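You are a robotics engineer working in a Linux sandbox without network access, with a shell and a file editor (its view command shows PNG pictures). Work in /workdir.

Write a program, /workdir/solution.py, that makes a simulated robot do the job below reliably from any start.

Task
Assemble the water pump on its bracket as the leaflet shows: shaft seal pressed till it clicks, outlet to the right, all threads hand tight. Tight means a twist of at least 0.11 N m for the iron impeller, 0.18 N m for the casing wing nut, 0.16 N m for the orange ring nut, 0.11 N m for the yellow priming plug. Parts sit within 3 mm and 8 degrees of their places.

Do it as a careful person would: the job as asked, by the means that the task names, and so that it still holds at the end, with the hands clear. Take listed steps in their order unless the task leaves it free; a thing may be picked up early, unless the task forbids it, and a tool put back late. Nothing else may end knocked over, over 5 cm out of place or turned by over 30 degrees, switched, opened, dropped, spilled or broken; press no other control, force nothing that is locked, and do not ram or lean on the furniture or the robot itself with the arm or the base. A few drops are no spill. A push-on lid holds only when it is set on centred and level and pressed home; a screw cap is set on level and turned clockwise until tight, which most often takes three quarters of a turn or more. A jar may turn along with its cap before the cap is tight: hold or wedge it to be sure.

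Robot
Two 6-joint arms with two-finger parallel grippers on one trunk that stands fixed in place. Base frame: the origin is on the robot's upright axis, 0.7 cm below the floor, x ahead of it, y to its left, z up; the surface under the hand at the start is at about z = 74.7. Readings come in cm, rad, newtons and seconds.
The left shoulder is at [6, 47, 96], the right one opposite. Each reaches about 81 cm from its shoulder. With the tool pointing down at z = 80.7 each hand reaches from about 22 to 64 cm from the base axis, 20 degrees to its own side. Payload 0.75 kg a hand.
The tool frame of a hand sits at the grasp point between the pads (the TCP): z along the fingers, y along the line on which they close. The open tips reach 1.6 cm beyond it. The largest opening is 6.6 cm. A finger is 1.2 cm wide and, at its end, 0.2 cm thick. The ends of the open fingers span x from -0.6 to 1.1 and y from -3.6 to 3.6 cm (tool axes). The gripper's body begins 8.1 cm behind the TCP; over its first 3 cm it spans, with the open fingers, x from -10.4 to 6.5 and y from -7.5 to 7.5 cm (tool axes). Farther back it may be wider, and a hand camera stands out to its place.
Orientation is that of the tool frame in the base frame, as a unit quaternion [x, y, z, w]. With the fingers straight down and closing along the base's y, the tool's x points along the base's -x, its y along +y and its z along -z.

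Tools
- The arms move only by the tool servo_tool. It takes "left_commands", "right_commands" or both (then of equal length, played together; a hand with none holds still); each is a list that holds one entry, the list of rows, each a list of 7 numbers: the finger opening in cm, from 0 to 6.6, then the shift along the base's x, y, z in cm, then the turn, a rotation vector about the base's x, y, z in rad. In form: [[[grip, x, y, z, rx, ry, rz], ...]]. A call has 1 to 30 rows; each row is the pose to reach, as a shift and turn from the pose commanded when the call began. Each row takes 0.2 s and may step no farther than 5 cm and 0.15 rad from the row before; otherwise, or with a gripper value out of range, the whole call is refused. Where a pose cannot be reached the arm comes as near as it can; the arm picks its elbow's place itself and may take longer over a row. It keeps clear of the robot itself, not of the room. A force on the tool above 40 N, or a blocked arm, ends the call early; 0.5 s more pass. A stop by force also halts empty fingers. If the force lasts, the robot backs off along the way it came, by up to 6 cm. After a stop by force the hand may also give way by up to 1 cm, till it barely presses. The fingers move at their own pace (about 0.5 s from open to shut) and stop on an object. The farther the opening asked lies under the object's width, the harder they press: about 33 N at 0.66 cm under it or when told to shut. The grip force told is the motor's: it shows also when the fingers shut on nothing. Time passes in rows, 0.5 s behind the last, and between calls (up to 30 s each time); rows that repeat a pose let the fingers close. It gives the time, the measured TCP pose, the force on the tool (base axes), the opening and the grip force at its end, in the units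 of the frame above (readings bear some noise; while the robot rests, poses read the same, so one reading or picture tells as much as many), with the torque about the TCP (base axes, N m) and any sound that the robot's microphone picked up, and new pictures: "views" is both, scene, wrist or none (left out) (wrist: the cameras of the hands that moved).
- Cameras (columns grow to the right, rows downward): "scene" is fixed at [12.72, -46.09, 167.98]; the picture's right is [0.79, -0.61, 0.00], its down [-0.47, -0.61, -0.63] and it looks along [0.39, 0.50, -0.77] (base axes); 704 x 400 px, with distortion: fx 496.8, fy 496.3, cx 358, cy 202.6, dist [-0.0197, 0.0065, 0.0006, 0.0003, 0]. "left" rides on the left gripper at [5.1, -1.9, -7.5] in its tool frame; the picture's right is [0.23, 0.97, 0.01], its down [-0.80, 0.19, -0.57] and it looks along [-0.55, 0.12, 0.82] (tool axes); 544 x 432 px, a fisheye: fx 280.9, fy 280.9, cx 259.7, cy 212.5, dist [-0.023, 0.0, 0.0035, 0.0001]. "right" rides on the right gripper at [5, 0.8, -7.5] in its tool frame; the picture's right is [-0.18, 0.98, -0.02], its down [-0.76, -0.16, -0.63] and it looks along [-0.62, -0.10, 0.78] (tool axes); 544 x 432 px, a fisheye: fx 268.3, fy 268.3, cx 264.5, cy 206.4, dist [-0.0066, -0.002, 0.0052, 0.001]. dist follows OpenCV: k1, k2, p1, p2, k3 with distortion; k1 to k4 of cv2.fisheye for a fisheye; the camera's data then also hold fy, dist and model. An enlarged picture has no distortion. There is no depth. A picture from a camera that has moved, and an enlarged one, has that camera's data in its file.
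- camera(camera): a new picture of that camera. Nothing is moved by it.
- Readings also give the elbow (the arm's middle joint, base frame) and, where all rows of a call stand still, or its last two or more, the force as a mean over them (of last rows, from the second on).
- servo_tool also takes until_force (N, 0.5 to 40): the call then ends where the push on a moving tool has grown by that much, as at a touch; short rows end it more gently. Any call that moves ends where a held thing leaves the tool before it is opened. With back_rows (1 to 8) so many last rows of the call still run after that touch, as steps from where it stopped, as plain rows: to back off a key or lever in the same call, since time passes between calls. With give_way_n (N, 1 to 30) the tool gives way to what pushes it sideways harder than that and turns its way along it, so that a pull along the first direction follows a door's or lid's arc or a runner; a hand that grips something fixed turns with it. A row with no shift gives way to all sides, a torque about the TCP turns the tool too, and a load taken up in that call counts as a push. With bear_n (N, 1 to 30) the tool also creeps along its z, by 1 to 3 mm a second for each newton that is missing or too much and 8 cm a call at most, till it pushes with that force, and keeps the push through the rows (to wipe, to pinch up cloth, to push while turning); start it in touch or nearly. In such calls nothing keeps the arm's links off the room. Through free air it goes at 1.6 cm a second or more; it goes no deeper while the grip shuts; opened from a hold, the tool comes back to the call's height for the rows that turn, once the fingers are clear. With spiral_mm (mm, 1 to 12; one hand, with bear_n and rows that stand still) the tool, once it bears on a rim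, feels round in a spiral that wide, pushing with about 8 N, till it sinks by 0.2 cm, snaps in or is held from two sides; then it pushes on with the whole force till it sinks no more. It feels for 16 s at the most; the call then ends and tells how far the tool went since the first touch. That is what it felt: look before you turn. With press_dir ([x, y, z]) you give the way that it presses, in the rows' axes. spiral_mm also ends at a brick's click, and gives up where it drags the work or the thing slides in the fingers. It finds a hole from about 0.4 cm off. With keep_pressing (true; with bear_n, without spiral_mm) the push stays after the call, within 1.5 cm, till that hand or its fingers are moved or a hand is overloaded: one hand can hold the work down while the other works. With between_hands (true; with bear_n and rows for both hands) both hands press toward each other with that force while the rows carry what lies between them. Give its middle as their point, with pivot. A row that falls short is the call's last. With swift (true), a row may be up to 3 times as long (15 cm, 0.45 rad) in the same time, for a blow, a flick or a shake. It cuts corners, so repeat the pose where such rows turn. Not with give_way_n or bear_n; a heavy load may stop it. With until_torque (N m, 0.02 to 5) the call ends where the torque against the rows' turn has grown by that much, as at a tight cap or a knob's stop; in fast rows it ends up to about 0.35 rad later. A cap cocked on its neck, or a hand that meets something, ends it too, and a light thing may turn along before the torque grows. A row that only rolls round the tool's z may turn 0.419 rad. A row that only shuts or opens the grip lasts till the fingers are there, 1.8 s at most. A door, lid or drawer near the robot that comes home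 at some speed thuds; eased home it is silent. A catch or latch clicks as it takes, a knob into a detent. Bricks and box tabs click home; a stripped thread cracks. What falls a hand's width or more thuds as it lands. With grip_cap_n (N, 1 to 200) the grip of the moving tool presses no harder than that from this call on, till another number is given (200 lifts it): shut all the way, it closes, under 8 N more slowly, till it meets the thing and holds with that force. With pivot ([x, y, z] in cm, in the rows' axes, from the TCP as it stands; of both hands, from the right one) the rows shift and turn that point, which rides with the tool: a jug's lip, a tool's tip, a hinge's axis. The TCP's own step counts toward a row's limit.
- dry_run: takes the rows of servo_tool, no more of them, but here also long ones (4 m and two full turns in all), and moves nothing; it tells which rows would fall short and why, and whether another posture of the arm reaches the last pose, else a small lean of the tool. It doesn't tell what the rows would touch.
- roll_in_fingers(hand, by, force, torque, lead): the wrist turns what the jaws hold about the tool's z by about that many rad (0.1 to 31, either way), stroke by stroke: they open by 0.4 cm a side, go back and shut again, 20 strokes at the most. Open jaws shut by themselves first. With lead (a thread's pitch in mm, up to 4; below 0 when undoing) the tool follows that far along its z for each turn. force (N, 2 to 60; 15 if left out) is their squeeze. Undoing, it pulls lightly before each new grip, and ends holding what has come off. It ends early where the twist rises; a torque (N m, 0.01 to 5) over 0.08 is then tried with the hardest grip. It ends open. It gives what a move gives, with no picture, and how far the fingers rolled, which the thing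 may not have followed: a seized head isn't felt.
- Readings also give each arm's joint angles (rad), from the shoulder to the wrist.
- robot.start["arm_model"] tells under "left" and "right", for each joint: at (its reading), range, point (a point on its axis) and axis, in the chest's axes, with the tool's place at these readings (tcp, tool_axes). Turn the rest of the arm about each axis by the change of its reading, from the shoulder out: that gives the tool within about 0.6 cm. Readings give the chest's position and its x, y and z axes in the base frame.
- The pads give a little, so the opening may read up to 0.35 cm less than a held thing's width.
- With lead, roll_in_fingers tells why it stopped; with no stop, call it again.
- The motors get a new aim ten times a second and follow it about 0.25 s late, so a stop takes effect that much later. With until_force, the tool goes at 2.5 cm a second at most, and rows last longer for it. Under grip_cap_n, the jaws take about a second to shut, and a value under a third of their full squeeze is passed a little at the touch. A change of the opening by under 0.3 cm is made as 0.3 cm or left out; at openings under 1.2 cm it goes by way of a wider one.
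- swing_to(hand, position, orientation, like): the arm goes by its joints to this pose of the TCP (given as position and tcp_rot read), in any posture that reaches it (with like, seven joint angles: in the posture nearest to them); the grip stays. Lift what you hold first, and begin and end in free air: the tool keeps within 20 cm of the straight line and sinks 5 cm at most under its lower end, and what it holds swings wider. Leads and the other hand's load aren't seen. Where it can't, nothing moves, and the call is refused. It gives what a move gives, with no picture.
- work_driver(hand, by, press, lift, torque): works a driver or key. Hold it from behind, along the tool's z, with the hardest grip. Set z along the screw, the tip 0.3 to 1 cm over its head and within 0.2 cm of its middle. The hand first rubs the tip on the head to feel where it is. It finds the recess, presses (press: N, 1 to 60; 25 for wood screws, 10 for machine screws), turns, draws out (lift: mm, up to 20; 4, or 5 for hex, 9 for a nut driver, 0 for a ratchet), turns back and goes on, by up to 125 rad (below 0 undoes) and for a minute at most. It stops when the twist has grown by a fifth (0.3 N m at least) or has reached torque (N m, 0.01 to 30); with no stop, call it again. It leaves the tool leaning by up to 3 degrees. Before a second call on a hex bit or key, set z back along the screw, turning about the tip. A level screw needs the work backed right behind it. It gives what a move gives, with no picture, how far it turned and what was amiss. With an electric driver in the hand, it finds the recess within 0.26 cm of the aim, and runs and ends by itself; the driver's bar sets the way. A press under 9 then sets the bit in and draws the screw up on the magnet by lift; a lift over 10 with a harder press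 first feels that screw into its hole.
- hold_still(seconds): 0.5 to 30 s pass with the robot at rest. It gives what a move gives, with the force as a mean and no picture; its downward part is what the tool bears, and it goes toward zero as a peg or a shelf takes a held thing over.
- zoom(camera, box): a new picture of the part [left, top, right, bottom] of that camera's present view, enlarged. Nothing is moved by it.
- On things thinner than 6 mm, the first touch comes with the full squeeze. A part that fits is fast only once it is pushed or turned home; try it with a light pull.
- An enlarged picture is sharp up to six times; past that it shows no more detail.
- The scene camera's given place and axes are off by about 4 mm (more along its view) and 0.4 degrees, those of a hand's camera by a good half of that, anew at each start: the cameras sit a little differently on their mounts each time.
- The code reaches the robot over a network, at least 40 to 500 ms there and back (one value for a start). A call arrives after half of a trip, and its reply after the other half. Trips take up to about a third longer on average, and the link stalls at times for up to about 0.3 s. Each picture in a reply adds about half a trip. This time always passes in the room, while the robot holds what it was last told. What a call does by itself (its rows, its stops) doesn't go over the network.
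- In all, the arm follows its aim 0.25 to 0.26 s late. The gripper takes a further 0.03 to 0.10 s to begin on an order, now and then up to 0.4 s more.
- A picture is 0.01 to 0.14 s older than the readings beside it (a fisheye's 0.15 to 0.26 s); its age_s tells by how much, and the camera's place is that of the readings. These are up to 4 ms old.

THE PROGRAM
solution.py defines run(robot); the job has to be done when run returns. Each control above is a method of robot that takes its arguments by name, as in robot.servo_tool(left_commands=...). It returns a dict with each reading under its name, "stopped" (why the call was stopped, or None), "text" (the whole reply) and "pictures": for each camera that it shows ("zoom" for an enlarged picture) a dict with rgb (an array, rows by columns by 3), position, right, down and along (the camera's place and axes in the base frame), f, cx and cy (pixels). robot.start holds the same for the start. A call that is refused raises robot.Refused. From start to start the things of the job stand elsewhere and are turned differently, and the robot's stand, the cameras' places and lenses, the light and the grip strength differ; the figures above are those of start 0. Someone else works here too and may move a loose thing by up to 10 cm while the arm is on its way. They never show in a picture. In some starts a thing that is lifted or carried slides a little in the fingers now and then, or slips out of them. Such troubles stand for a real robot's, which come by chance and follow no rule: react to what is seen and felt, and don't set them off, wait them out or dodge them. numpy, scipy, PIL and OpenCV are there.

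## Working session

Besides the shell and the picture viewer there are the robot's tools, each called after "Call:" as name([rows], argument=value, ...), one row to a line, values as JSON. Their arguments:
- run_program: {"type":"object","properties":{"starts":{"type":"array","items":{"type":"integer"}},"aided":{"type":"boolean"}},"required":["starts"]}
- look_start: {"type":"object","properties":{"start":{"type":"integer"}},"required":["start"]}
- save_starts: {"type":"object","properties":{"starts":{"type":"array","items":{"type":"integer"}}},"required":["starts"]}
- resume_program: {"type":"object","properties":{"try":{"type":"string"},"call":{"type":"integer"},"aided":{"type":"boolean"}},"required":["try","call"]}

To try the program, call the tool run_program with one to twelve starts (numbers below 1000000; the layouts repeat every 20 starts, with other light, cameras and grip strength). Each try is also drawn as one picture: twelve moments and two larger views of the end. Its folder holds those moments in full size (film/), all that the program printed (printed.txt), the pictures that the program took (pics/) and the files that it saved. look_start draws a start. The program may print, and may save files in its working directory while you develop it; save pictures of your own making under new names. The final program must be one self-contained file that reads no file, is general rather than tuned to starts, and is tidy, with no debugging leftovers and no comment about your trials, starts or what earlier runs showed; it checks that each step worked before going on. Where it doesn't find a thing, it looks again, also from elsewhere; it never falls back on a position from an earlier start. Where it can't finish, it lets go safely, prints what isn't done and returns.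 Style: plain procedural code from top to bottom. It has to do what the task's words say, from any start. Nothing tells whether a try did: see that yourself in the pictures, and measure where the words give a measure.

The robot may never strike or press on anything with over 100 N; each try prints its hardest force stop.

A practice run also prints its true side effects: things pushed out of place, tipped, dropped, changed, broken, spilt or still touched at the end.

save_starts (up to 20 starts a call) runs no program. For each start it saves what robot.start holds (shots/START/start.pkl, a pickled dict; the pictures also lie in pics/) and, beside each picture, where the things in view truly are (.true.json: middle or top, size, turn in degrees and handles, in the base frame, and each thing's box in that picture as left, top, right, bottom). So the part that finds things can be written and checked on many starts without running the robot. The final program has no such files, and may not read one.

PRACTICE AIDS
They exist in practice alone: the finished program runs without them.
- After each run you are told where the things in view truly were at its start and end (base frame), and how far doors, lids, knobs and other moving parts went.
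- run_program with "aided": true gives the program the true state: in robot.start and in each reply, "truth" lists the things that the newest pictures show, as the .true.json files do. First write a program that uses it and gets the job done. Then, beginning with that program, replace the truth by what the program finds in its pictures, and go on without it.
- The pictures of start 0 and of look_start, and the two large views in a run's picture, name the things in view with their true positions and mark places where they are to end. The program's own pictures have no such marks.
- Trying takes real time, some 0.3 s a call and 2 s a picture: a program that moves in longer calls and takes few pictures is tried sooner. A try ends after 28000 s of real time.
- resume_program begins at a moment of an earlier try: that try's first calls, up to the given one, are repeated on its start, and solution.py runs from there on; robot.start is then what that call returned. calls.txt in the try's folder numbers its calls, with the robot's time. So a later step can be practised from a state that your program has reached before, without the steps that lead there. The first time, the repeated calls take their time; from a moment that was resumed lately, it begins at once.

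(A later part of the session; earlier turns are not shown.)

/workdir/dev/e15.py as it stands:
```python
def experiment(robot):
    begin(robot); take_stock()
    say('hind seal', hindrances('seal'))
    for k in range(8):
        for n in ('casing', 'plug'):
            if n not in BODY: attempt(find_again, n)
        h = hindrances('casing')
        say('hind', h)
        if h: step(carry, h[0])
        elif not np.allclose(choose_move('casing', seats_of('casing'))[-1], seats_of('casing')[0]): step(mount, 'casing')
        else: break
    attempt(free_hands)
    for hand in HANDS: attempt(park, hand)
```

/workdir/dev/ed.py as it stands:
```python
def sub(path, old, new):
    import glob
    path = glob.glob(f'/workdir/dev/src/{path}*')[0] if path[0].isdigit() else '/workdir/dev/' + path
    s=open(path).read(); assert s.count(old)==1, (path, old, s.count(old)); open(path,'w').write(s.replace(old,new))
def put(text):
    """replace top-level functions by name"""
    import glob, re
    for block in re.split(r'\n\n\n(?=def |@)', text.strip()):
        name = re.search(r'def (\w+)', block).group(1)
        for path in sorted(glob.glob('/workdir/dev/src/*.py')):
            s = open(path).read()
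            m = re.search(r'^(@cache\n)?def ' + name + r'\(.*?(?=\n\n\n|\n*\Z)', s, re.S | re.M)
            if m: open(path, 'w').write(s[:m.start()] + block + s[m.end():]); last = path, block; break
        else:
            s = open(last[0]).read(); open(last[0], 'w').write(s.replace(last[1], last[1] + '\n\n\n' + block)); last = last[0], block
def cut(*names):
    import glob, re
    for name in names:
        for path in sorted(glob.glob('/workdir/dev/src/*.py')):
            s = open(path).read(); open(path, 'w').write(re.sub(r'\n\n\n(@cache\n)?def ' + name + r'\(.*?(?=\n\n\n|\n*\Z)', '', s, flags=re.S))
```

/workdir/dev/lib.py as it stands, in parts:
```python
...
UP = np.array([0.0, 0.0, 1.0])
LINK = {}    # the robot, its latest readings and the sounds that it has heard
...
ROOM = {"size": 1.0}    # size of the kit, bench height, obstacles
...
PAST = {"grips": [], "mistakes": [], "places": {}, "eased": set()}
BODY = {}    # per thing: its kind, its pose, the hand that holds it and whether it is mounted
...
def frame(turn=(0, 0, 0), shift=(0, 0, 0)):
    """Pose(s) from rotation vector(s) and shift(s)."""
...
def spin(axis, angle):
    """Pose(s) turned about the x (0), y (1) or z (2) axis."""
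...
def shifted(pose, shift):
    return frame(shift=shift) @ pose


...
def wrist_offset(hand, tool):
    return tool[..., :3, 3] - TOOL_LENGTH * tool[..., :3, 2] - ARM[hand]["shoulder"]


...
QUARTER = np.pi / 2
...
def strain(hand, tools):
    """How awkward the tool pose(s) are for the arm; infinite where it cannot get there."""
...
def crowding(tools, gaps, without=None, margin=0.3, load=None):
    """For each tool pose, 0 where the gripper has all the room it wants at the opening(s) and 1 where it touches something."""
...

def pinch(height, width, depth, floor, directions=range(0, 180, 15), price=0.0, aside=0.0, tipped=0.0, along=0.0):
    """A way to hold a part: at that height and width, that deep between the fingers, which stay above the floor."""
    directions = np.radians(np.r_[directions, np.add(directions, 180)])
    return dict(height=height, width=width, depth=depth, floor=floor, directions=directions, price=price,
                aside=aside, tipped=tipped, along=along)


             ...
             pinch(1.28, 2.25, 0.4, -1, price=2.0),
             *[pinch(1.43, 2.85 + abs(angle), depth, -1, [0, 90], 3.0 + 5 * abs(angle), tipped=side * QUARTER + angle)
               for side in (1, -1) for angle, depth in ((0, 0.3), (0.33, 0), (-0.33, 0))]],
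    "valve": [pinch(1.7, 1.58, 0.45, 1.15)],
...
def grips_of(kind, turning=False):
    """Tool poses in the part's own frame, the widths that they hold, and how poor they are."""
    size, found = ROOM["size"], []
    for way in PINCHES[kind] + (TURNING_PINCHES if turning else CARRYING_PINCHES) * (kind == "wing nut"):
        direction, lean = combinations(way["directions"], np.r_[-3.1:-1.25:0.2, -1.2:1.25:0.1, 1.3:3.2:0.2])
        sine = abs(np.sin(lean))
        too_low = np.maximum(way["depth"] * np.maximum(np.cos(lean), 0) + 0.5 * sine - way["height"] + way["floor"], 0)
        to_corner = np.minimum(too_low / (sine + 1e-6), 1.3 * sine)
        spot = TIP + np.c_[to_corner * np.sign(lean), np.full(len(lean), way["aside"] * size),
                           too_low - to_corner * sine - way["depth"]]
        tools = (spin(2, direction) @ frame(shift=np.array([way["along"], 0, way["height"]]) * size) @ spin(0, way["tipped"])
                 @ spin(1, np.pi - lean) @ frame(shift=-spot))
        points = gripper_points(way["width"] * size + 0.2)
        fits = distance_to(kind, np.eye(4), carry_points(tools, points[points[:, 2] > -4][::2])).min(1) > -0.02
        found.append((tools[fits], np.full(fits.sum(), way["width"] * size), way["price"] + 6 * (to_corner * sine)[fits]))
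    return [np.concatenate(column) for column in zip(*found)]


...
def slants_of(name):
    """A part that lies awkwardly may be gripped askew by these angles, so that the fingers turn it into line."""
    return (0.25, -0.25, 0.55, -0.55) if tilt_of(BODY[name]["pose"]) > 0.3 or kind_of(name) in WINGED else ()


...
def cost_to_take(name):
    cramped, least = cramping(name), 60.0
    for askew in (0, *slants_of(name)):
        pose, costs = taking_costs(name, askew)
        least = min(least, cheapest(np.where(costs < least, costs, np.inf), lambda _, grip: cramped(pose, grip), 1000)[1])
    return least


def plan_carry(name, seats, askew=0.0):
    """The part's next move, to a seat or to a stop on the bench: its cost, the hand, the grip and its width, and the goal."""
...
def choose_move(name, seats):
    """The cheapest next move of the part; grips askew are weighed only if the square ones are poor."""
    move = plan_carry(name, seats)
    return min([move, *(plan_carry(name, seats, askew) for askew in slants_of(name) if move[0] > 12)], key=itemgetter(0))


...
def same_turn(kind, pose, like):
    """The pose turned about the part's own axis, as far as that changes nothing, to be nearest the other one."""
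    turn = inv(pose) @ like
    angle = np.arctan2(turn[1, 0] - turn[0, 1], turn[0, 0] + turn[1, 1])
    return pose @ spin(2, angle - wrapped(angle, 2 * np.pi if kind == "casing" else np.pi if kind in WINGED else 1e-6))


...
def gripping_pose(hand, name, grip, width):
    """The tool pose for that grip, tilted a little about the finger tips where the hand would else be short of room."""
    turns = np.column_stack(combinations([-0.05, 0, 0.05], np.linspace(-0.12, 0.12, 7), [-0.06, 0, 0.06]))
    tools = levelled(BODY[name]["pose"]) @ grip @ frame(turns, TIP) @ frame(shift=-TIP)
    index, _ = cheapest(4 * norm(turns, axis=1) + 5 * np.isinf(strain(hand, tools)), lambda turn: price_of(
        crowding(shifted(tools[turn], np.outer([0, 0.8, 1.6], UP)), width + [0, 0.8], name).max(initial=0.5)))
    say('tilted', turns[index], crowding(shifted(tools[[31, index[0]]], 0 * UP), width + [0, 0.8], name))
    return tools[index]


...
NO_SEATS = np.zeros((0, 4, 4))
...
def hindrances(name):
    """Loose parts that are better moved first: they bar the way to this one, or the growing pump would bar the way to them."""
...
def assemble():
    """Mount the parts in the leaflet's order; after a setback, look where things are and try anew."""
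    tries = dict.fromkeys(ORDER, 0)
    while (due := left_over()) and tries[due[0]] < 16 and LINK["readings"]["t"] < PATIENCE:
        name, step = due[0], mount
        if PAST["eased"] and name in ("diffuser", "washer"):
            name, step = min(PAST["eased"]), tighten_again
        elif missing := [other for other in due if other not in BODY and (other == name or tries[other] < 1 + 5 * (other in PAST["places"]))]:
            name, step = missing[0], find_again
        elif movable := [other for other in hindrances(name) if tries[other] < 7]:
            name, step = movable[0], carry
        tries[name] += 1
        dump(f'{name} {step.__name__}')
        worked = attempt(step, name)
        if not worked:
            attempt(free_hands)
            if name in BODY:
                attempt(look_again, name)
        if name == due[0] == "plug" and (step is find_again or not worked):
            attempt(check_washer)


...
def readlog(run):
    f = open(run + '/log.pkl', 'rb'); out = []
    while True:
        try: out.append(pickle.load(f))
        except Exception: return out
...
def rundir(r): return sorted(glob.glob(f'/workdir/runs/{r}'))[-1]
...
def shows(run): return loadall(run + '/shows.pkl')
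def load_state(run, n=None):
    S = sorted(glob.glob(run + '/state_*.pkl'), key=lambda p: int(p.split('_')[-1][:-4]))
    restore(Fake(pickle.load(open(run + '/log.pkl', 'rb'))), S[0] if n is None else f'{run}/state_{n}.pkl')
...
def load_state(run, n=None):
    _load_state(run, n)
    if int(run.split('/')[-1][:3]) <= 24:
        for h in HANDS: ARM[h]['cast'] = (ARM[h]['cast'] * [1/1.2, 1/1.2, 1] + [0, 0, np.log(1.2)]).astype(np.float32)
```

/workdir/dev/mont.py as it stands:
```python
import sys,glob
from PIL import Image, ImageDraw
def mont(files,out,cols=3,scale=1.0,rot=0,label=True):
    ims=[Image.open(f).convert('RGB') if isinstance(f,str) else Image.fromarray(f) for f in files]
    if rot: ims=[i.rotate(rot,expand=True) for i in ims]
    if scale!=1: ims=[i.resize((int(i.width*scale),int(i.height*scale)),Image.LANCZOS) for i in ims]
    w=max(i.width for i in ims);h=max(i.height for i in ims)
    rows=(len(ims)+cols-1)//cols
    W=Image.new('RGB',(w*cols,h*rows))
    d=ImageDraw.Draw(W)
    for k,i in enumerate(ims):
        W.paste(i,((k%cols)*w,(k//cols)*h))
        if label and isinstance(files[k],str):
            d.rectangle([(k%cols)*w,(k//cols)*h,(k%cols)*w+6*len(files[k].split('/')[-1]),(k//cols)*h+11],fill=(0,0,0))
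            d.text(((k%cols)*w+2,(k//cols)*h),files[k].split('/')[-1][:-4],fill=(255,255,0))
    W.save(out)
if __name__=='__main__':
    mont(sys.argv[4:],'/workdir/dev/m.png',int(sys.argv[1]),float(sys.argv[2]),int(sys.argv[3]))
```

View /workdir/dev/m.png

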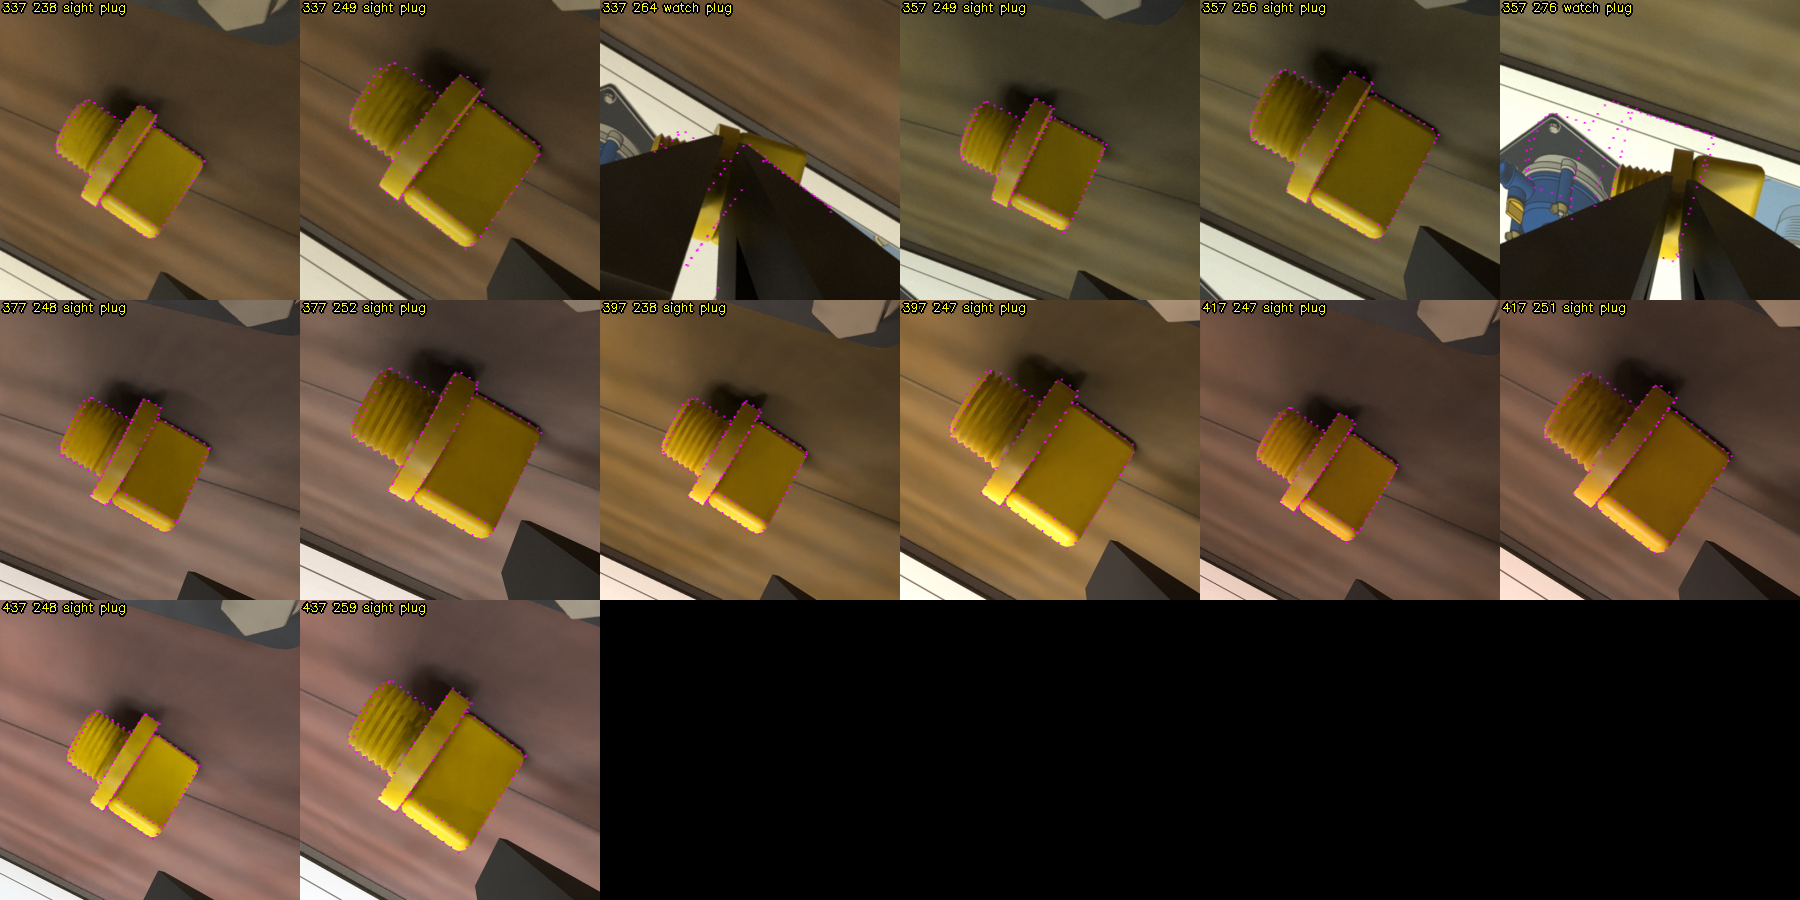

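```bash
cd /workdir/dev && python3 - <<'E'
from ed import *
sub('40', 'aside=0.0, tipped=0.0, along=0.0):', 'aside=0.0, tipped=0.0, along=0.0, past=0.0):')
sub('40', 'aside=aside, tipped=tipped, along=along)', 'aside=aside, tipped=tipped, along=along, past=past)')
sub('40', '''3.0 + 5 * abs(angle), tipped=side * QUARTER + angle)
               for side in (1, -1) for angle, depth in ((0, 0.3), (0.33, 0), (-0.33, 0))]],''',
'''3.0 + 5 * abs(angle), tipped=side * QUARTER + angle, past=past)
               for side in (1, -1) for angle, depth, past in ((0, 0.3, 0.2), (0.33, 0, 0.65), (-0.33, 0, 0.65))]],''')
sub('40', '''        tools = (spin(2, direction) @ frame(shift=np.array([way["along"], 0, way["height"]]) * size) @ spin(0, way["tipped"])
                 @ spin(1, np.pi - lean) @ frame(shift=-spot))
''', '''        middle = (np.outer(way["along"] + way["past"] * np.sin(lean), [1, 0, 0]) + way["height"] * UP) * size
        tools = spin(2, direction) @ frame(shift=middle) @ spin(0, way["tipped"]) @ spin(1, np.pi - lean) @ frame(shift=-spot)
''')
sub('45', 'np.linspace(-0.12, 0.12, 7)', 'np.linspace(-0.24, 0.24, 13)')
sub('45', 'tools[[31, index[0]]]', 'tools[[58, index[0]]]')
sub('45', '4 * norm(turns, axis=1)', 'norm(turns * [6, 3, 6], axis=1)')
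sub('60', '''        elif missing := [other for other in due if other not in BODY and (other == name or tries[other] < 1 + 5 * (other in PAST["places"]))]:''',
'''        elif missing := [other for other in due
                         if other not in BODY and (other == name or tries[other] < (6 if other in PAST["places"] else 1))]:''')
E
sed -i 's/^    begin(robot); take_stock()$/    if not robot.start.get("truth"): return _run(robot)\n    begin(robot); take_stock()/' e15.py; ./b e15; cat > t.py <<'E'
from lib import *
for s,n in ((397,228),(337,227),(357,238),(377,238),(417,237),(437,238)):
    run=rundir(f'038_start{s}'); load_state(run,n); grips_of.cache_clear()
    L=readlog(run); LINK['readings']=[r for k,nm,a,r in L[1:] if k<=n and 'left_position' in r][-1]
    cost,hand,grip,width,goal=choose_move('plug',NO_SEATS); print(s,cost,hand,width, hindrances('casing'))
    gripping_pose(hand,'plug',grip,width)
    for tag,v,solids,screens,_ in shows(run):
        if tag=='sight' and solids[0][0]=='plug':
            BODY['plug']['pose']=same_turn('plug',solids[0][1],BODY['plug']['pose']); T=gripping_pose(hand,'plug',grip,width)
    print(crowding(shifted(T,np.outer(np.arange(0,7,.7),UP)),width+1,'plug'), strain(hand,T), norm(wrist_offset(hand,T)))
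E
python3 t.py
```

```text
plan casing 0.00 ('right', True, array([29., 29.]), np.float64(3.9)) 0.85
397 27.26899842456782 left 3.0851421240326062 ['plug']
tilted [ 0.05  0.04 -0.06] [0.93 0.68]
tilted [ 0.05  0.12 -0.06] [1.17 0.69]
tilted [ 0.05  0.16 -0.06] [1.21 0.57]
[0.57 0.53 0.53 0.59 0.74 0.89 0.89 0.88 0.77 0.48] 4.9963324401382625 58.18697431885151
plan casing 0.00 ('right', True, array([28., 29.]), np.float64(3.9)) 0.85
337 25.930333525979172 left 3.0827780404982077 ['plug']
tilted [ 0.05  0.   -0.06] [0.91 0.83]
tilted [ 0.05  0.16 -0.06] [1.16 0.6 ]
tilted [ 0.05  0.2  -0.06] [1.36 0.6 ]
[0.6  0.56 0.56 0.6  0.75 0.92 0.9  0.89 0.81 0.51] 5.107550236308307 58.17346501537058
plan casing 0.00 ('right', True, array([28., 29.]), np.float64(3.9)) 0.85
357 25.868547950381938 left 3.0827905017220174 ['plug']
tilted [ 0.05  0.04 -0.06] [0.91 0.83]
tilted [ 0.05  0.12 -0.06] [1.18 0.68]
tilted [ 0.05  0.2  -0.06] [1.29 0.5 ]
[0.5  0.5  0.5  0.59 0.75 0.87 0.87 0.87 0.68 0.46] 5.112006018002319 58.333722654431696
plan casing 0.00 ('right', True, array([28., 29.]), np.float64(3.9)) 0.86
377 27.19924336867976 left 3.090028717613932 ['plug']
tilted [0.   0.08 0.  ] [0.94 0.61]
tilted [ 0.05  0.12 -0.06] [1.16 0.56]
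tilted [ 0.05  0.12 -0.06] [1.15 0.76]
[0.76 0.66 0.66 0.66 0.79 0.95 0.94 0.93 0.94 0.67] 5.1723637645574785 57.907479049465785
plan casing 0.00 ('right', True, array([29., 29.]), np.float64(3.9)) 0.85
417 27.93328799799427 left 3.079856518045961 ['plug']
tilted [ 0.05  0.04 -0.06] [0.95 0.64]
tilted [ 0.05  0.12 -0.06] [1.16 0.63]
tilted [ 0.05  0.16 -0.06] [1.19 0.54]
[0.54 0.52 0.52 0.59 0.74 0.9  0.89 0.88 0.78 0.49] 5.226328069477587 58.297169733936315
plan casing 0.00 ('right', True, array([28., 29.]), np.float64(3.9)) 0.85
437 31.97896319399758 left 3.0802962615656067 ['plug']
tilted [0.05 0.04 0.  ] [0.97 0.63]
tilted [ 0.05  0.08 -0.06] [1.09 0.72]
tilted [ 0.05  0.12 -0.06] [1.16 0.72]
[0.66 0.61 0.61 0.62 0.78 0.94 0.92 0.92 0.9  0.63] 5.019971548134979 57.98907979258234
```

Call:
run_program(starts=[337,357,377,397,417,437], aided=true)

```text
start 337: the program ran to its end; ended at 541 s after 345 calls; force stops 0; side effects: none; picture: runs/039_start337/film.png
truly, at the start (base frame, cm): brass shim middle [46.1, -17.5, 75.6], turned -93.0 degrees; cream diffuser middle [32.9, 5.2, 77.0], turned 131.0 degrees; red neck ring middle [43.0, 42.8, 74.9]; large casing gasket middle [59.4, -23.1, 76.5], turned -96.0 degrees; blue pump casing middle [61.7, 20.6, 77.9], turned 21.0 degrees; check valve middle [60.9, -40.8, 75.7], turned -3.0 degrees; grey hose tail middle [73.1, 31.3, 76.7], turned -5.0 degrees; green plug washer middle [43.6, -21.7, 75.6], turned -95.0 degrees; shaft seal middle [71.9, -40.2, 75.2], turned -166.0 degrees; iron impeller middle [58.3, 36.9, 75.9], turned 167.0 degrees; casing wing nut middle [65.0, -8.5, 75.3], turned -16.0 degrees; casing wing nut middle [36.8, -4.5, 75.3], turned 128.0 degrees; casing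 wing nut middle [41.1, -7.1, 75.3], turned 70.0 degrees; orange ring nut middle [47.5, 22.0, 75.6], turned 177.0 degrees; yellow priming plug middle [63.0, 0.7, 75.7], turned -115.0 degrees; yellow tee spanner middle [48.0, -42.0, 79.9], turned -6.0 degrees
truly, at the end (base frame, cm): brass shim middle [46.1, -17.5, 75.6], turned -93.0 degrees; cream diffuser middle [32.9, 5.2, 77.0], turned 131.0 degrees; red neck ring middle [43.0, 42.8, 74.9]; large casing gasket middle [59.4, -23.1, 76.5], turned -96.0 degrees; blue pump casing middle [30.5, -11.8, 77.9], turned 4.0 degrees; check valve middle [60.9, -40.8, 75.7], turned -3.0 degrees; grey hose tail middle [73.1, 31.3, 76.7], turned -5.0 degrees; green plug washer middle [43.6, -21.7, 75.6], turned -95.0 degrees; shaft seal middle [71.9, -40.2, 75.2], turned -166.0 degrees; iron impeller middle [58.3, 36.9, 75.9], turned 167.0 degrees; casing wing nut middle [65.0, -8.5, 75.3], turned -16.0 degrees; casing wing nut middle [36.8, -4.5, 75.3], turned 128.0 degrees; casing wing nut middle [41.1, -7.1, 75.3], turned 70.0 degrees; orange ring nut middle [47.5, 22.0, 75.6], turned 177.0 degrees; yellow priming plug middle [39.5, 15.6, 75.7], turned -148.0 degrees; yellow tee spanner middle [48.0, -42.0, 79.9], turned -6.0 degrees
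Setback at 384 s: the left arm has not got to its goal: stopped in row 12 (left hand): the held thing left the tool; the commanded pose is now the measured one
real 538 cpu 72 pics 85 mem 328

start 357: the program ran to its end; ended at 538 s after 274 calls; force stops 0; side effects: none; picture: runs/039_start357/film.png
truly, at the start (base frame, cm): brass shim middle [46.1, -17.5, 75.6], turned -93.0 degrees; cream diffuser middle [32.9, 5.2, 77.0], turned 131.0 degrees; red neck ring middle [43.0, 42.8, 74.9]; large casing gasket middle [59.4, -23.1, 76.5], turned -96.0 degrees; blue pump casing middle [61.7, 20.6, 77.9], turned 21.0 degrees; check valve middle [60.9, -40.8, 75.7], turned -3.0 degrees; grey hose tail middle [73.1, 31.3, 76.7], turned -5.0 degrees; green plug washer middle [43.6, -21.7, 75.6], turned -95.0 degrees; shaft seal middle [71.9, -40.2, 75.2], turned -166.0 degrees; iron impeller middle [58.3, 36.9, 75.9], turned 167.0 degrees; casing wing nut middle [65.0, -8.5, 75.3], turned -16.0 degrees; casing wing nut middle [36.8, -4.5, 75.3], turned 128.0 degrees; casing wing nut middle [41.1, -7.1, 75.3], turned 70.0 degrees; orange ring nut middle [47.5, 22.0, 75.6], turned 177.0 degrees; yellow priming plug middle [63.0, 0.7, 75.7], turned -115.0 degrees; yellow tee spanner middle [48.0, -42.0, 79.9], turned -6.0 degrees
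truly, at the end (base frame, cm): brass shim middle [46.1, -17.5, 75.6], turned -93.0 degrees; cream diffuser middle [32.9, 5.2, 77.0], turned 131.0 degrees; red neck ring middle [43.0, 42.8, 74.9]; large casing gasket middle [59.4, -23.1, 76.5], turned -96.0 degrees; blue pump casing middle [30.4, -12.4, 77.9], turned -29.0 degrees; check valve middle [60.9, -40.8, 75.7], turned -3.0 degrees; grey hose tail middle [73.1, 31.3, 76.7], turned -5.0 degrees; green plug washer middle [43.6, -21.7, 75.6], turned -95.0 degrees; shaft seal middle [71.9, -40.2, 75.2], turned -166.0 degrees; iron impeller middle [58.3, 36.9, 75.9], turned 167.0 degrees; casing wing nut middle [65.0, -8.5, 75.3], turned -16.0 degrees; casing wing nut middle [36.8, -4.5, 75.3], turned 128.0 degrees; casing wing nut middle [41.1, -7.1, 75.3], turned 70.0 degrees; orange ring nut middle [47.5, 22.0, 75.6], turned 177.0 degrees; yellow priming plug middle [42.7, 12.3, 75.7], turned -147.0 degrees; yellow tee spanner middle [48.0, -42.0, 79.9], turned -6.0 degrees
real 528 cpu 76 pics 73 mem 325

start 377: the program ran to its end; ended at 521 s after 321 calls; force stops 1, the hardest at 47 N; side effects: none; picture: runs/039_start377/film.png
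truly, at the start (base frame, cm): brass shim middle [46.1, -17.5, 75.6], turned -93.0 degrees; cream diffuser middle [32.9, 5.2, 77.0], turned 131.0 degrees; red neck ring middle [43.0, 42.8, 74.9]; large casing gasket middle [59.4, -23.1, 76.5], turned -96.0 degrees; blue pump casing middle [61.7, 20.6, 77.9], turned 21.0 degrees; check valve middle [60.9, -40.8, 75.7], turned -3.0 degrees; grey hose tail middle [73.1, 31.3, 76.7], turned -5.0 degrees; green plug washer middle [43.6, -21.7, 75.6], turned -95.0 degrees; shaft seal middle [71.9, -40.2, 75.2], turned -166.0 degrees; iron impeller middle [58.3, 36.9, 75.9], turned 167.0 degrees; casing wing nut middle [65.0, -8.5, 75.3], turned -16.0 degrees; casing wing nut middle [36.8, -4.5, 75.3], turned 128.0 degrees; casing wing nut middle [41.1, -7.1, 75.3], turned 70.0 degrees; orange ring nut middle [47.5, 22.0, 75.6], turned 177.0 degrees; yellow priming plug middle [63.0, 0.7, 75.7], turned -115.0 degrees
truly, at the end (base frame, cm): brass shim middle [46.1, -17.5, 75.6], turned -93.0 degrees; cream diffuser middle [33.8, 13.0, 77.0], turned 132.0 degrees; red neck ring middle [43.0, 42.8, 74.9]; large casing gasket middle [59.4, -23.1, 76.5], turned -96.0 degrees; blue pump casing middle [30.4, -12.5, 77.9], turned -29.0 degrees; check valve middle [60.9, -40.8, 75.7], turned -3.0 degrees; grey hose tail middle [73.1, 31.3, 76.7], turned -5.0 degrees; green plug washer middle [43.6, -21.7, 75.6], turned -95.0 degrees; shaft seal middle [71.9, -40.2, 75.2], turned -166.0 degrees; iron impeller middle [58.3, 36.9, 75.9], turned 167.0 degrees; casing wing nut middle [65.0, -8.5, 75.3], turned -16.0 degrees; casing wing nut middle [36.8, -4.5, 75.3], turned 128.0 degrees; casing wing nut middle [41.1, -7.1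, 75.3], turned 70.0 degrees; orange ring nut middle [47.5, 22.0, 75.6], turned 177.0 degrees; yellow priming plug middle [42.5, 12.5, 75.7], turned -144.0 degrees; yellow tee spanner middle [48.0, -42.0, 79.9], turned -6.0 degrees
Setback at 459 s: the fingers do not get down to the plug
real 517 cpu 80 pics 76 mem 321

start 397: the program ran to its end; ended at 470 s after 272 calls; force stops 0; side effects: none; picture: runs/039_start397/film.png
truly, at the start (base frame, cm): brass shim middle [46.1, -17.5, 75.6], turned -93.0 degrees; cream diffuser middle [32.9, 5.2, 77.0], turned 131.0 degrees; red neck ring middle [43.0, 42.8, 74.9]; large casing gasket middle [59.4, -23.1, 76.5], turned -96.0 degrees; blue pump casing middle [61.7, 20.6, 77.9], turned 21.0 degrees; check valve middle [60.9, -40.8, 75.7], turned -3.0 degrees; grey hose tail middle [73.1, 31.3, 76.7], turned -5.0 degrees; green plug washer middle [43.6, -21.7, 75.6], turned -95.0 degrees; shaft seal middle [71.9, -40.2, 75.2], turned -166.0 degrees; iron impeller middle [58.3, 36.9, 75.9], turned 167.0 degrees; casing wing nut middle [65.0, -8.5, 75.3], turned -16.0 degrees; casing wing nut middle [36.8, -4.5, 75.3], turned 128.0 degrees; casing wing nut middle [41.1, -7.1, 75.3], turned 70.0 degrees; orange ring nut middle [47.5, 22.0, 75.6], turned 177.0 degrees; yellow priming plug middle [63.0, 0.7, 75.7], turned -115.0 degrees; yellow tee spanner middle [48.0, -42.0, 79.9], turned -6.0 degrees
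truly, at the end (base frame, cm): brass shim middle [46.1, -17.5, 75.6], turned -93.0 degrees; cream diffuser middle [32.9, 5.2, 77.0], turned 131.0 degrees; red neck ring middle [43.0, 42.8, 74.9]; large casing gasket middle [59.4, -23.1, 76.5], turned -96.0 degrees; blue pump casing middle [30.4, -12.4, 77.9], turned -27.0 degrees; check valve middle [60.9, -40.8, 75.7], turned -3.0 degrees; grey hose tail middle [73.1, 31.3, 76.7], turned -5.0 degrees; green plug washer middle [43.6, -21.7, 75.6], turned -95.0 degrees; shaft seal middle [71.9, -40.2, 75.2], turned -166.0 degrees; iron impeller middle [58.3, 36.9, 75.9], turned 167.0 degrees; casing wing nut middle [65.0, -8.5, 75.3], turned -16.0 degrees; casing wing nut middle [36.8, -4.5, 75.3], turned 128.0 degrees; casing wing nut middle [41.1, -7.1, 75.3], turned 70.0 degrees; orange ring nut middle [47.5, 22.0, 75.6], turned 177.0 degrees; yellow priming plug middle [39.3, 15.5, 75.7], turned -150.0 degrees; yellow tee spanner middle [48.0, -42.0, 79.9], turned -6.0 degrees
real 465 cpu 66 pics 73 mem 320

start 417: the program ran to its end; ended at 526 s after 278 calls; force stops 0; side effects: none; picture: runs/039_start417/film.png
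truly, at the start (base frame, cm): brass shim middle [46.1, -17.5, 75.6], turned -93.0 degrees; cream diffuser middle [32.9, 5.2, 77.0], turned 131.0 degrees; red neck ring middle [43.0, 42.8, 74.9]; large casing gasket middle [59.4, -23.1, 76.5], turned -96.0 degrees; blue pump casing middle [61.7, 20.6, 77.9], turned 21.0 degrees; check valve middle [60.9, -40.7, 75.7], turned -3.0 degrees; grey hose tail middle [73.1, 31.3, 76.7], turned -5.0 degrees; green plug washer middle [43.6, -21.7, 75.6], turned -95.0 degrees; shaft seal middle [71.9, -40.2, 75.2], turned -166.0 degrees; iron impeller middle [58.3, 36.9, 75.9], turned 167.0 degrees; casing wing nut middle [65.0, -8.5, 75.3], turned -16.0 degrees; casing wing nut middle [36.8, -4.5, 75.3], turned 128.0 degrees; casing wing nut middle [41.1, -7.1, 75.3], turned 70.0 degrees; orange ring nut middle [47.5, 22.1, 75.6], turned 177.0 degrees; yellow priming plug middle [63.0, 0.7, 75.7], turned -115.0 degrees; yellow tee spanner middle [48.0, -42.0, 79.9], turned -6.0 degrees
truly, at the end (base frame, cm): brass shim middle [46.1, -17.5, 75.6], turned -93.0 degrees; cream diffuser middle [32.9, 5.2, 77.0], turned 131.0 degrees; red neck ring middle [43.0, 42.8, 74.9]; large casing gasket middle [59.4, -23.1, 76.5], turned -96.0 degrees; blue pump casing middle [30.3, -12.6, 77.9], turned -28.0 degrees; check valve middle [60.9, -40.7, 75.7], turned -3.0 degrees; grey hose tail middle [73.1, 31.3, 76.7], turned -5.0 degrees; green plug washer middle [43.6, -21.7, 75.6], turned -95.0 degrees; shaft seal middle [71.9, -40.2, 75.2], turned -166.0 degrees; iron impeller middle [58.3, 36.9, 75.9], turned 167.0 degrees; casing wing nut middle [65.0, -8.5, 75.3], turned -16.0 degrees; casing wing nut middle [36.8, -4.5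, 75.3], turned 128.0 degrees; casing wing nut middle [41.1, -7.1, 75.3], turned 70.0 degrees; orange ring nut middle [47.5, 22.1, 75.6], turned 177.0 degrees; yellow priming plug middle [42.6, 12.3, 75.7], turned -147.0 degrees; yellow tee spanner middle [48.0, -42.0, 79.9], turned -6.0 degrees
real 495 cpu 69 pics 73 mem 326

start 437: the program ran to its end; ended at 505 s after 307 calls; force stops 0; side effects: none; picture: runs/039_start437/film.png
truly, at the start (base frame, cm): brass shim middle [46.1, -17.5, 75.6], turned -93.0 degrees; cream diffuser middle [32.9, 5.2, 77.0], turned 131.0 degrees; red neck ring middle [43.0, 42.8, 74.9]; large casing gasket middle [59.4, -23.1, 76.5], turned -96.0 degrees; blue pump casing middle [61.7, 20.6, 77.9], turned 21.0 degrees; check valve middle [60.9, -40.7, 75.7], turned -3.0 degrees; grey hose tail middle [73.1, 31.3, 76.7], turned -5.0 degrees; green plug washer middle [43.6, -21.7, 75.6], turned -95.0 degrees; shaft seal middle [71.9, -40.2, 75.2], turned -166.0 degrees; iron impeller middle [58.3, 36.9, 75.9], turned 167.0 degrees; casing wing nut middle [65.0, -8.5, 75.3], turned -16.0 degrees; casing wing nut middle [36.8, -4.5, 75.3], turned 128.0 degrees; casing wing nut middle [41.1, -7.1, 75.3], turned 70.0 degrees; orange ring nut middle [47.5, 22.1, 75.6], turned 177.0 degrees; yellow priming plug middle [63.0, 0.7, 75.7], turned -115.0 degrees; yellow tee spanner middle [48.0, -42.0, 79.9], turned -6.0 degrees
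truly, at the end (base frame, cm): brass shim middle [46.1, -17.5, 75.6], turned -93.0 degrees; cream diffuser middle [32.9, 5.2, 77.0], turned 131.0 degrees; red neck ring middle [43.0, 42.8, 74.9]; large casing gasket middle [59.4, -23.1, 76.5], turned -96.0 degrees; blue pump casing middle [30.4, -12.5, 77.9], turned -28.0 degrees; check valve middle [60.9, -40.7, 75.7], turned -3.0 degrees; grey hose tail middle [73.1, 31.3, 76.7], turned -5.0 degrees; green plug washer middle [43.6, -21.7, 75.6], turned -95.0 degrees; shaft seal middle [71.9, -40.2, 75.2], turned -166.0 degrees; iron impeller middle [58.3, 36.9, 75.9], turned 167.0 degrees; casing wing nut middle [65.0, -8.5, 75.3], turned -16.0 degrees; casing wing nut middle [36.8, -4.5, 75.3], turned 128.0 degrees; casing wing nut middle [41.1, -7.1, 75.3], turned 70.0 degrees; orange ring nut middle [47.5, 22.1, 75.6], turned 177.0 degrees; yellow priming plug middle [39.5, 15.5, 75.7], turned -177.0 degrees; yellow tee spanner middle [48.0, -42.0, 79.9], turned -6.0 degrees
real 490 cpu 74 pics 73 mem 321
```

```bash
cd /workdir/dev && for s in 337 357 377 397 417 437; do echo == $s; sed -n '/STATE plug/,$p' ../runs/039_start$s/out.txt | grep -v 'plan casing' | head -14 | cut -c1-150; done
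```

```text
== 337
[290 c66] STATE plug carry
[290 c69] tilted [ 0.05  0.04 -0.06] [0.91 0.66]
[299 c69] narrow [0 1 2 3 4 5 6] [ 0.79 -0.86  0.58]
[300 c69] sight plug [-2.81 -5.37  1.31 -1.18 -0.52 -0.04] 0.18
[300 c69] tilted [ 0.05  0.16 -0.06] [1.15 0.59]
[305 c70] sight plug [ 0.2  -1.8   0.46 -0.13  0.85  0.28] 0.14
[305 c70] tilted [ 0.05  0.2  -0.06] [1.33 0.55]
[328 c70] at grip [-0.93 -0.   -1.72] 7.90
[329 c70] gap 3.04 3.08 27.00
[331 c70] watch [-1.4 -3.3  2.3 -0.5  1.8 -0.7] 0.13 0.01
[342 c71] inspect plug [38.35 14.37  0.99] tilt 90.20 0.10
[342 c72] hind []
== 357
[231 c71] STATE plug carry
[231 c73] tilted [ 0.    0.04 -0.06] [0.95 0.78]
[241 c73] narrow [0 1 2 3 4 5 6 7] [-0.34 -0.46  0.48]
[242 c73] sight plug [-1.71 -3.96  1.73 -0.84 -0.23  1.49] 0.19
[242 c73] tilted [ 0.05  0.12 -0.06] [1.2  0.65]
[249 c74] sight plug [-0.18 -2.12  0.53 -0.6   0.51  0.11] 0.17
[249 c74] tilted [ 0.05  0.2  -0.06] [1.23 0.48]
[256 c74] at grip [-0.74 -0.34 -1.14] 8.10
[257 c74] gap 2.90 3.08 32.50
[259 c74] watch [ 5.7  2.7 -5.  -1.  -0.5  0.3] 0.11 0.02
[271 c75] inspect plug [41.51 11.07  0.96] tilt 89.58 0.18
[271 c75] hind []
== 377
[238 c69] STATE plug carry
[238 c71] tilted [ 0.    0.24 -0.06] [1.29 0.44]
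[243 c71] narrow [0 1 2] [-0.08  1.22  0.35]
[244 c71] sight plug [ 0.28 -0.77  0.5  -0.74  1.23  0.69] 0.14
[244 c72] tilted [ 0.    0.24 -0.06] [1.35 0.5 ]
[249 c72] !! left hand out of reach, approached as far as the arm can: row 1 (row 1: joint 2 at its end (1 is at the shoulder); short by 0.6 cm
[252 c72] !! left hand out of reach, approached as far as the arm can: row 1 (row 1: joint 2 at its end (1 is at the shoulder); short by 0.5 cm
[256 c72] sight plug [ 0.24 -1.23  0.88 -0.7   0.84 -0.59] 0.14
[256 c73] tilted [ 0.    0.24 -0.06] [1.33 0.66]
[258 c73] !! left hand out of reach, approached as far as the arm can: row 1 (row 1: joint 2 at its end (1 is at the shoulder); short by 0.6 cm
[259 c73] !! left hand out of reach, approached as far as the arm can: row 1 (row 1: joint 2 at its end (1 is at the shoulder); short by 0.6 cm
[261 c73] !! left hand out of reach, approached as far as the arm can: row 1 (row 1: joint 2 at its end (1 is at the shoulder); short by 0.9 cm
[262 c73] !! left hand out of reach, approached as far as the arm can: row 1 (row 1: joint 2 at its end (1 is at the shoulder); short by 0.5 cm
[264 c73] !! left hand out of reach, approached as far as the arm can: row 1 (row 1: joint 2 at its end (1 is at the shoulder); short by 0.4 cm
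== 397
[227 c60] STATE plug carry
[227 c62] tilted [ 0.05  0.04 -0.06] [0.96 0.65]
[237 c63] narrow [0 1 2 3 4 5 6 7] [-1.35 -0.86  0.52]
[238 c63] sight plug [-1.29 -4.54  1.95 -0.08  0.23  0.32] 0.19
[238 c63] tilted [ 0.05  0.12 -0.06] [1.15 0.71]
[248 c63] sight plug [-0.29 -0.58  0.2   0.01  0.13  0.23] 0.18
[248 c63] tilted [ 0.05  0.16 -0.06] [1.15 0.54]
[254 c63] at grip [-0.24  0.42 -1.64] 8.10
[255 c63] gap 2.77 3.08 32.90
[257 c63] watch [ 0.2  5.1 -4.9 -3.4 -2.2  4.1] 0.08 0.08
[269 c64] inspect plug [38.16 14.33  0.99] tilt 89.87 0.13
[269 c65] hind []
== 417
[234 c64] STATE plug carry
[234 c66] tilted [ 0.05  0.04 -0.06] [0.93 0.77]
[244 c66] narrow [0 1 2 3 4 5 6 7] [1.14 0.68 0.56]
[245 c66] sight plug [-1.14 -3.85  1.78 -0.95  0.25  0.9 ] 0.22
[245 c66] tilted [ 0.05  0.12 -0.06] [1.17 0.66]
[252 c66] sight plug [-0.39 -1.09 -0.23 -0.2   0.4   0.12] 0.19
[252 c67] tilted [ 0.05  0.16 -0.06] [1.2  0.54]
[259 c67] at grip [-0.41  0.35 -1.33] 7.80
[260 c67] gap 2.78 3.09 33.30
[262 c67] watch [ 4.9  3.  -4.5 -2.2 -4.8 -0. ] 0.14 0.02
[275 c67] inspect plug [41.45 11.06  1.  ] tilt 89.34 0.18
[275 c68] hind []
== 437
[243 c68] STATE plug carry
[243 c71] tilted [0.05 0.04 0.  ] [0.94 0.77]
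[255 c71] narrow [0 1 2 3 4 5 6 7] [ 0.06 -0.77  3.21]
[256 c71] sight plug [-1.07 -2.97  1.2  -0.26  1.21 -0.3 ] 0.20
[256 c71] tilted [0.05 0.12 0.  ] [1.14 0.75]
[265 c71] sight plug [-0.89 -1.07 -0.3  -0.64 -0.1   0.29] 0.17
[265 c71] tilted [ 0.05  0.12 -0.06] [1.2  0.73]
[288 c71] at grip [-1.1  -1.   -1.92] 9.20
[289 c71] gap 2.98 3.09 33.20
[291 c71] watch [ 5.4 -0.2 -7.5 -0.6  0.8  0.6] 0.14 -0.01
[304 c72] inspect plug [38.16 14.94  0.92] tilt 89.65 0.17
[304 c73] hind []
```

```bash
cd /workdir/dev && ./lg 039:377 . 264-330 130; cat > t.py <<'E'
from lib import *
for s,n in ((377,238),):
    run=rundir(f'039_start{s}'); load_state(run,n); grips_of.cache_clear()
    L=readlog(run); LINK['readings']=[r for k,nm,a,r in L[1:] if k<=n and 'left_position' in r][-1]
    print(BODY['plug']['pose'], ROOM['bench'])
    for a in (0,*slants_of('plug')):
        cost,hand,grip,width,goal=plan_carry('plug',NO_SEATS,a); T=BODY['plug']['pose']@grip; print(a,cost,hand,width,T[:3,2],T[:3,1],strain(hand,T),crowding(shifted(T,np.outer([0,1.2,2.5],UP)),width+[0,.8],'plug'))
E
python3 t.py
```

```text
== 039_start377
264 !! left hand (row 1: joint 2 at its end (1 is at the shoulder); short by .4 cm
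272 !! (left hand): F 47 N 
272 at grip [-1.6 -2.56 -9.17] -1.00
272 SETBACK the fingers do not get down to the plug 
277 inspect plug [62.38 -1.12 1.05] tilt 89.97 .16
277 plan casing .00 ('right', True, ([29., 29.]), (3.9)) .86
277 hind ['plug']
277 STATE plug carry
277 tilted [.05 .08 -.06] [1.02 .64]
286 narrow [0 1 2 3 4 5 6 7] [-.84 .47 -.02]
287 sight plug [-.22 -1.14 .39 -1.28 .52 -.89] .18
287 tilted [.05 .12 -.06] [1.14 .64]
295 sight plug [-.22 -1.67 .78 .24 .88 .81] .16
295 tilted [.05 .16 -.06] [1.16 .56]
301 at grip [-1.35 .12 -1.88] 7.80
302 gap 2.78 3.08 33.50
304 watch [6.5 .5 -2.9 -2.6 -3.9 .4] .16 .03
318 inspect plug [41.34 11.22 1.03] tilt 89.41 .17
318 plan casing .00 ('right', True, ([29., 29.]), (3.9)) .86
318 hind []
318 plan casing .00 ('right', True, ([29., 29.]), (3.9)) .86
[[ 0.11 -0.9   0.43 62.41]
 [-0.06  0.42  0.9  -1.17]
 [-0.99 -0.12 -0.   75.62]
 [ 0.    0.    0.    1.  ]] 74.55796199906045
0 66.42778460611862 left 3.0833367924223904 [ 0.57 -0.52 -0.63] [0.69 0.72 0.03] 5.359051391689611 [1.44 1.59 1.44]
0.25 inf left 0.9848013824563506 [-0.16 -0.24  0.96] [-0.97  0.19 -0.12] inf [9.47 8.99 8.47]
-0.25 52.81423571610267 left 3.263367880001199 [ 0.6  -0.5  -0.63] [ 0.64  0.77 -0.  ] 5.5890233648293695 [1.29 1.35 1.11]
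0.55 inf left 1.5848013824563507 [-0.09 -0.27  0.96] [-0.99 -0.11 -0.12] inf [9.47 8.99 8.47]
-0.55 58.380376229787956 left 4.1833367924223905 [ 0.59 -0.5  -0.64] [ 0.62  0.79 -0.04] 5.368283762375616 [1.35 1.32 1.07]
```

```bash
cd /workdir/dev && python3 - <<'E'
from ed import *
sub('40', '''             *[pinch(1.43, 2.85 + abs(angle), depth, -1, [0, 90], 3.0 + 5 * abs(angle), tipped=side * QUARTER + angle, past=past)
               for side in (1, -1) for angle, depth, past in ((0, 0.3, 0.2), (0.33, 0, 0.65), (-0.33, 0, 0.65))]],''',
'''             *[pinch(1.43, 2.85, 0.3, -1, [0, 90], 3.0, tipped=angle, past=0.2) for angle in (QUARTER, -QUARTER)],
             *[pinch(1.43, 3.18, 0, -1, price=4.65, tipped=angle, past=0.65) for angle in (1.24, 1.9, -1.24, -1.9)]],''')
sub('45', '5 * np.isinf(strain(hand, tools))', '100 * np.isinf(strain(hand, tools))')
E
./b e15; cat > t.py <<'E'
from lib import *
for s,n in ((377,238),(337,290),(357,231),(397,227),(437,243)):
    run=rundir(f'039_start{s}'); load_state(run,n); grips_of.cache_clear()
    L=readlog(run); LINK['readings']=[r for k,nm,a,r in L[1:] if k<=n and 'left_position' in r][-1]
    t=time.time(); cost,hand,grip,width,goal=choose_move('plug',NO_SEATS); T=BODY['plug']['pose']@grip; print(s,len(grips_of('plug')[0]),round(time.time()-t),cost,cost_to_take('plug'),hand,width,T[:3,2],T[:3,1],strain(hand,T),crowding(shifted(T,np.outer([0,1.2,2.5],UP)),width+[0,.8],'plug'))
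    for tag,v,solids,screens,_ in shows(run):
        if tag=='sight' and solids[0][0]=='plug':
            BODY['plug']['pose']=same_turn('plug',solids[0][1],BODY['plug']['pose'])
    T=gripping_pose(hand,'plug',grip,width); print(T[:3,2],T[:3,1],crowding(shifted(T,np.outer(np.arange(0,7,.7),UP)),width+1,'plug'))
print(resource.getrusage(0).ru_maxrss//1024)
E
python3 t.py
```

```text
377 6276 4 25.63127548563201 21.589033735232867 left 3.0833367924223904 [ 0.52 -0.57 -0.63] [ 0.51  0.8  -0.3 ] 5.287779547153818 [0.93 0.5  0.33]
tilted [ 0.05  0.04 -0.06] [1.2  0.82]
[ 0.51 -0.59 -0.63] [ 0.49  0.8  -0.36] [0.82 0.57 0.34 0.26 0.36 0.51 0.55 0.57 0.57 0.44]
337 6276 4 25.1604102010243 20.769563962393303 left 3.080976527712944 [ 0.59 -0.52 -0.62] [ 0.42  0.85 -0.32] 5.378140646207855 [0.91 0.9  0.9 ]
tilted [ 0.05  0.2  -0.06] [1.33 0.55]
[ 0.52 -0.56 -0.65] [ 0.42  0.83 -0.38] [0.55 0.55 0.55 0.62 0.78 0.93 0.93 0.92 0.76 0.47]
357 6276 4 28.703596634266596 23.801166529822048 left 3.0826486754107028 [ 0.52 -0.57 -0.63] [ 0.51  0.8  -0.31] 5.075216328505583 [0.98 0.54 0.24]
tilted [ 0.    0.16 -0.06] [1.45 0.58]
[ 0.5  -0.55 -0.67] [ 0.47  0.82 -0.32] [0.58 0.39 0.38 0.47 0.6  0.7  0.7  0.7  0.51 0.41]
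397 6276 4 27.161392874823132 23.449927419898778 left 3.083864989236138 [ 0.52 -0.57 -0.63] [ 0.51  0.81 -0.31] 5.159840981271989 [0.96 0.52 0.29]
tilted [ 0.    0.12 -0.06] [1.3  0.67]
[ 0.52 -0.55 -0.65] [ 0.46  0.82 -0.33] [0.67 0.45 0.43 0.47 0.6  0.74 0.72 0.72 0.68 0.45]
437 6276 4 23.913128124376914 20.20243370297193 left 3.085679282887987 [ 0.53 -0.56 -0.64] [ 0.49  0.82 -0.3 ] 4.9915119206659595 [0.91 0.46 0.44]
tilted [0.   0.12 0.  ] [1.24 0.74]
[ 0.5  -0.55 -0.66] [ 0.5   0.81 -0.29] [0.74 0.51 0.27 0.3  0.42 0.54 0.53 0.54 0.55 0.43]
159
```

```bash
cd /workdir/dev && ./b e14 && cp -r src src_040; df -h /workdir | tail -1
```

```text
/dev/vda        252G   21G   61G  26% /
```

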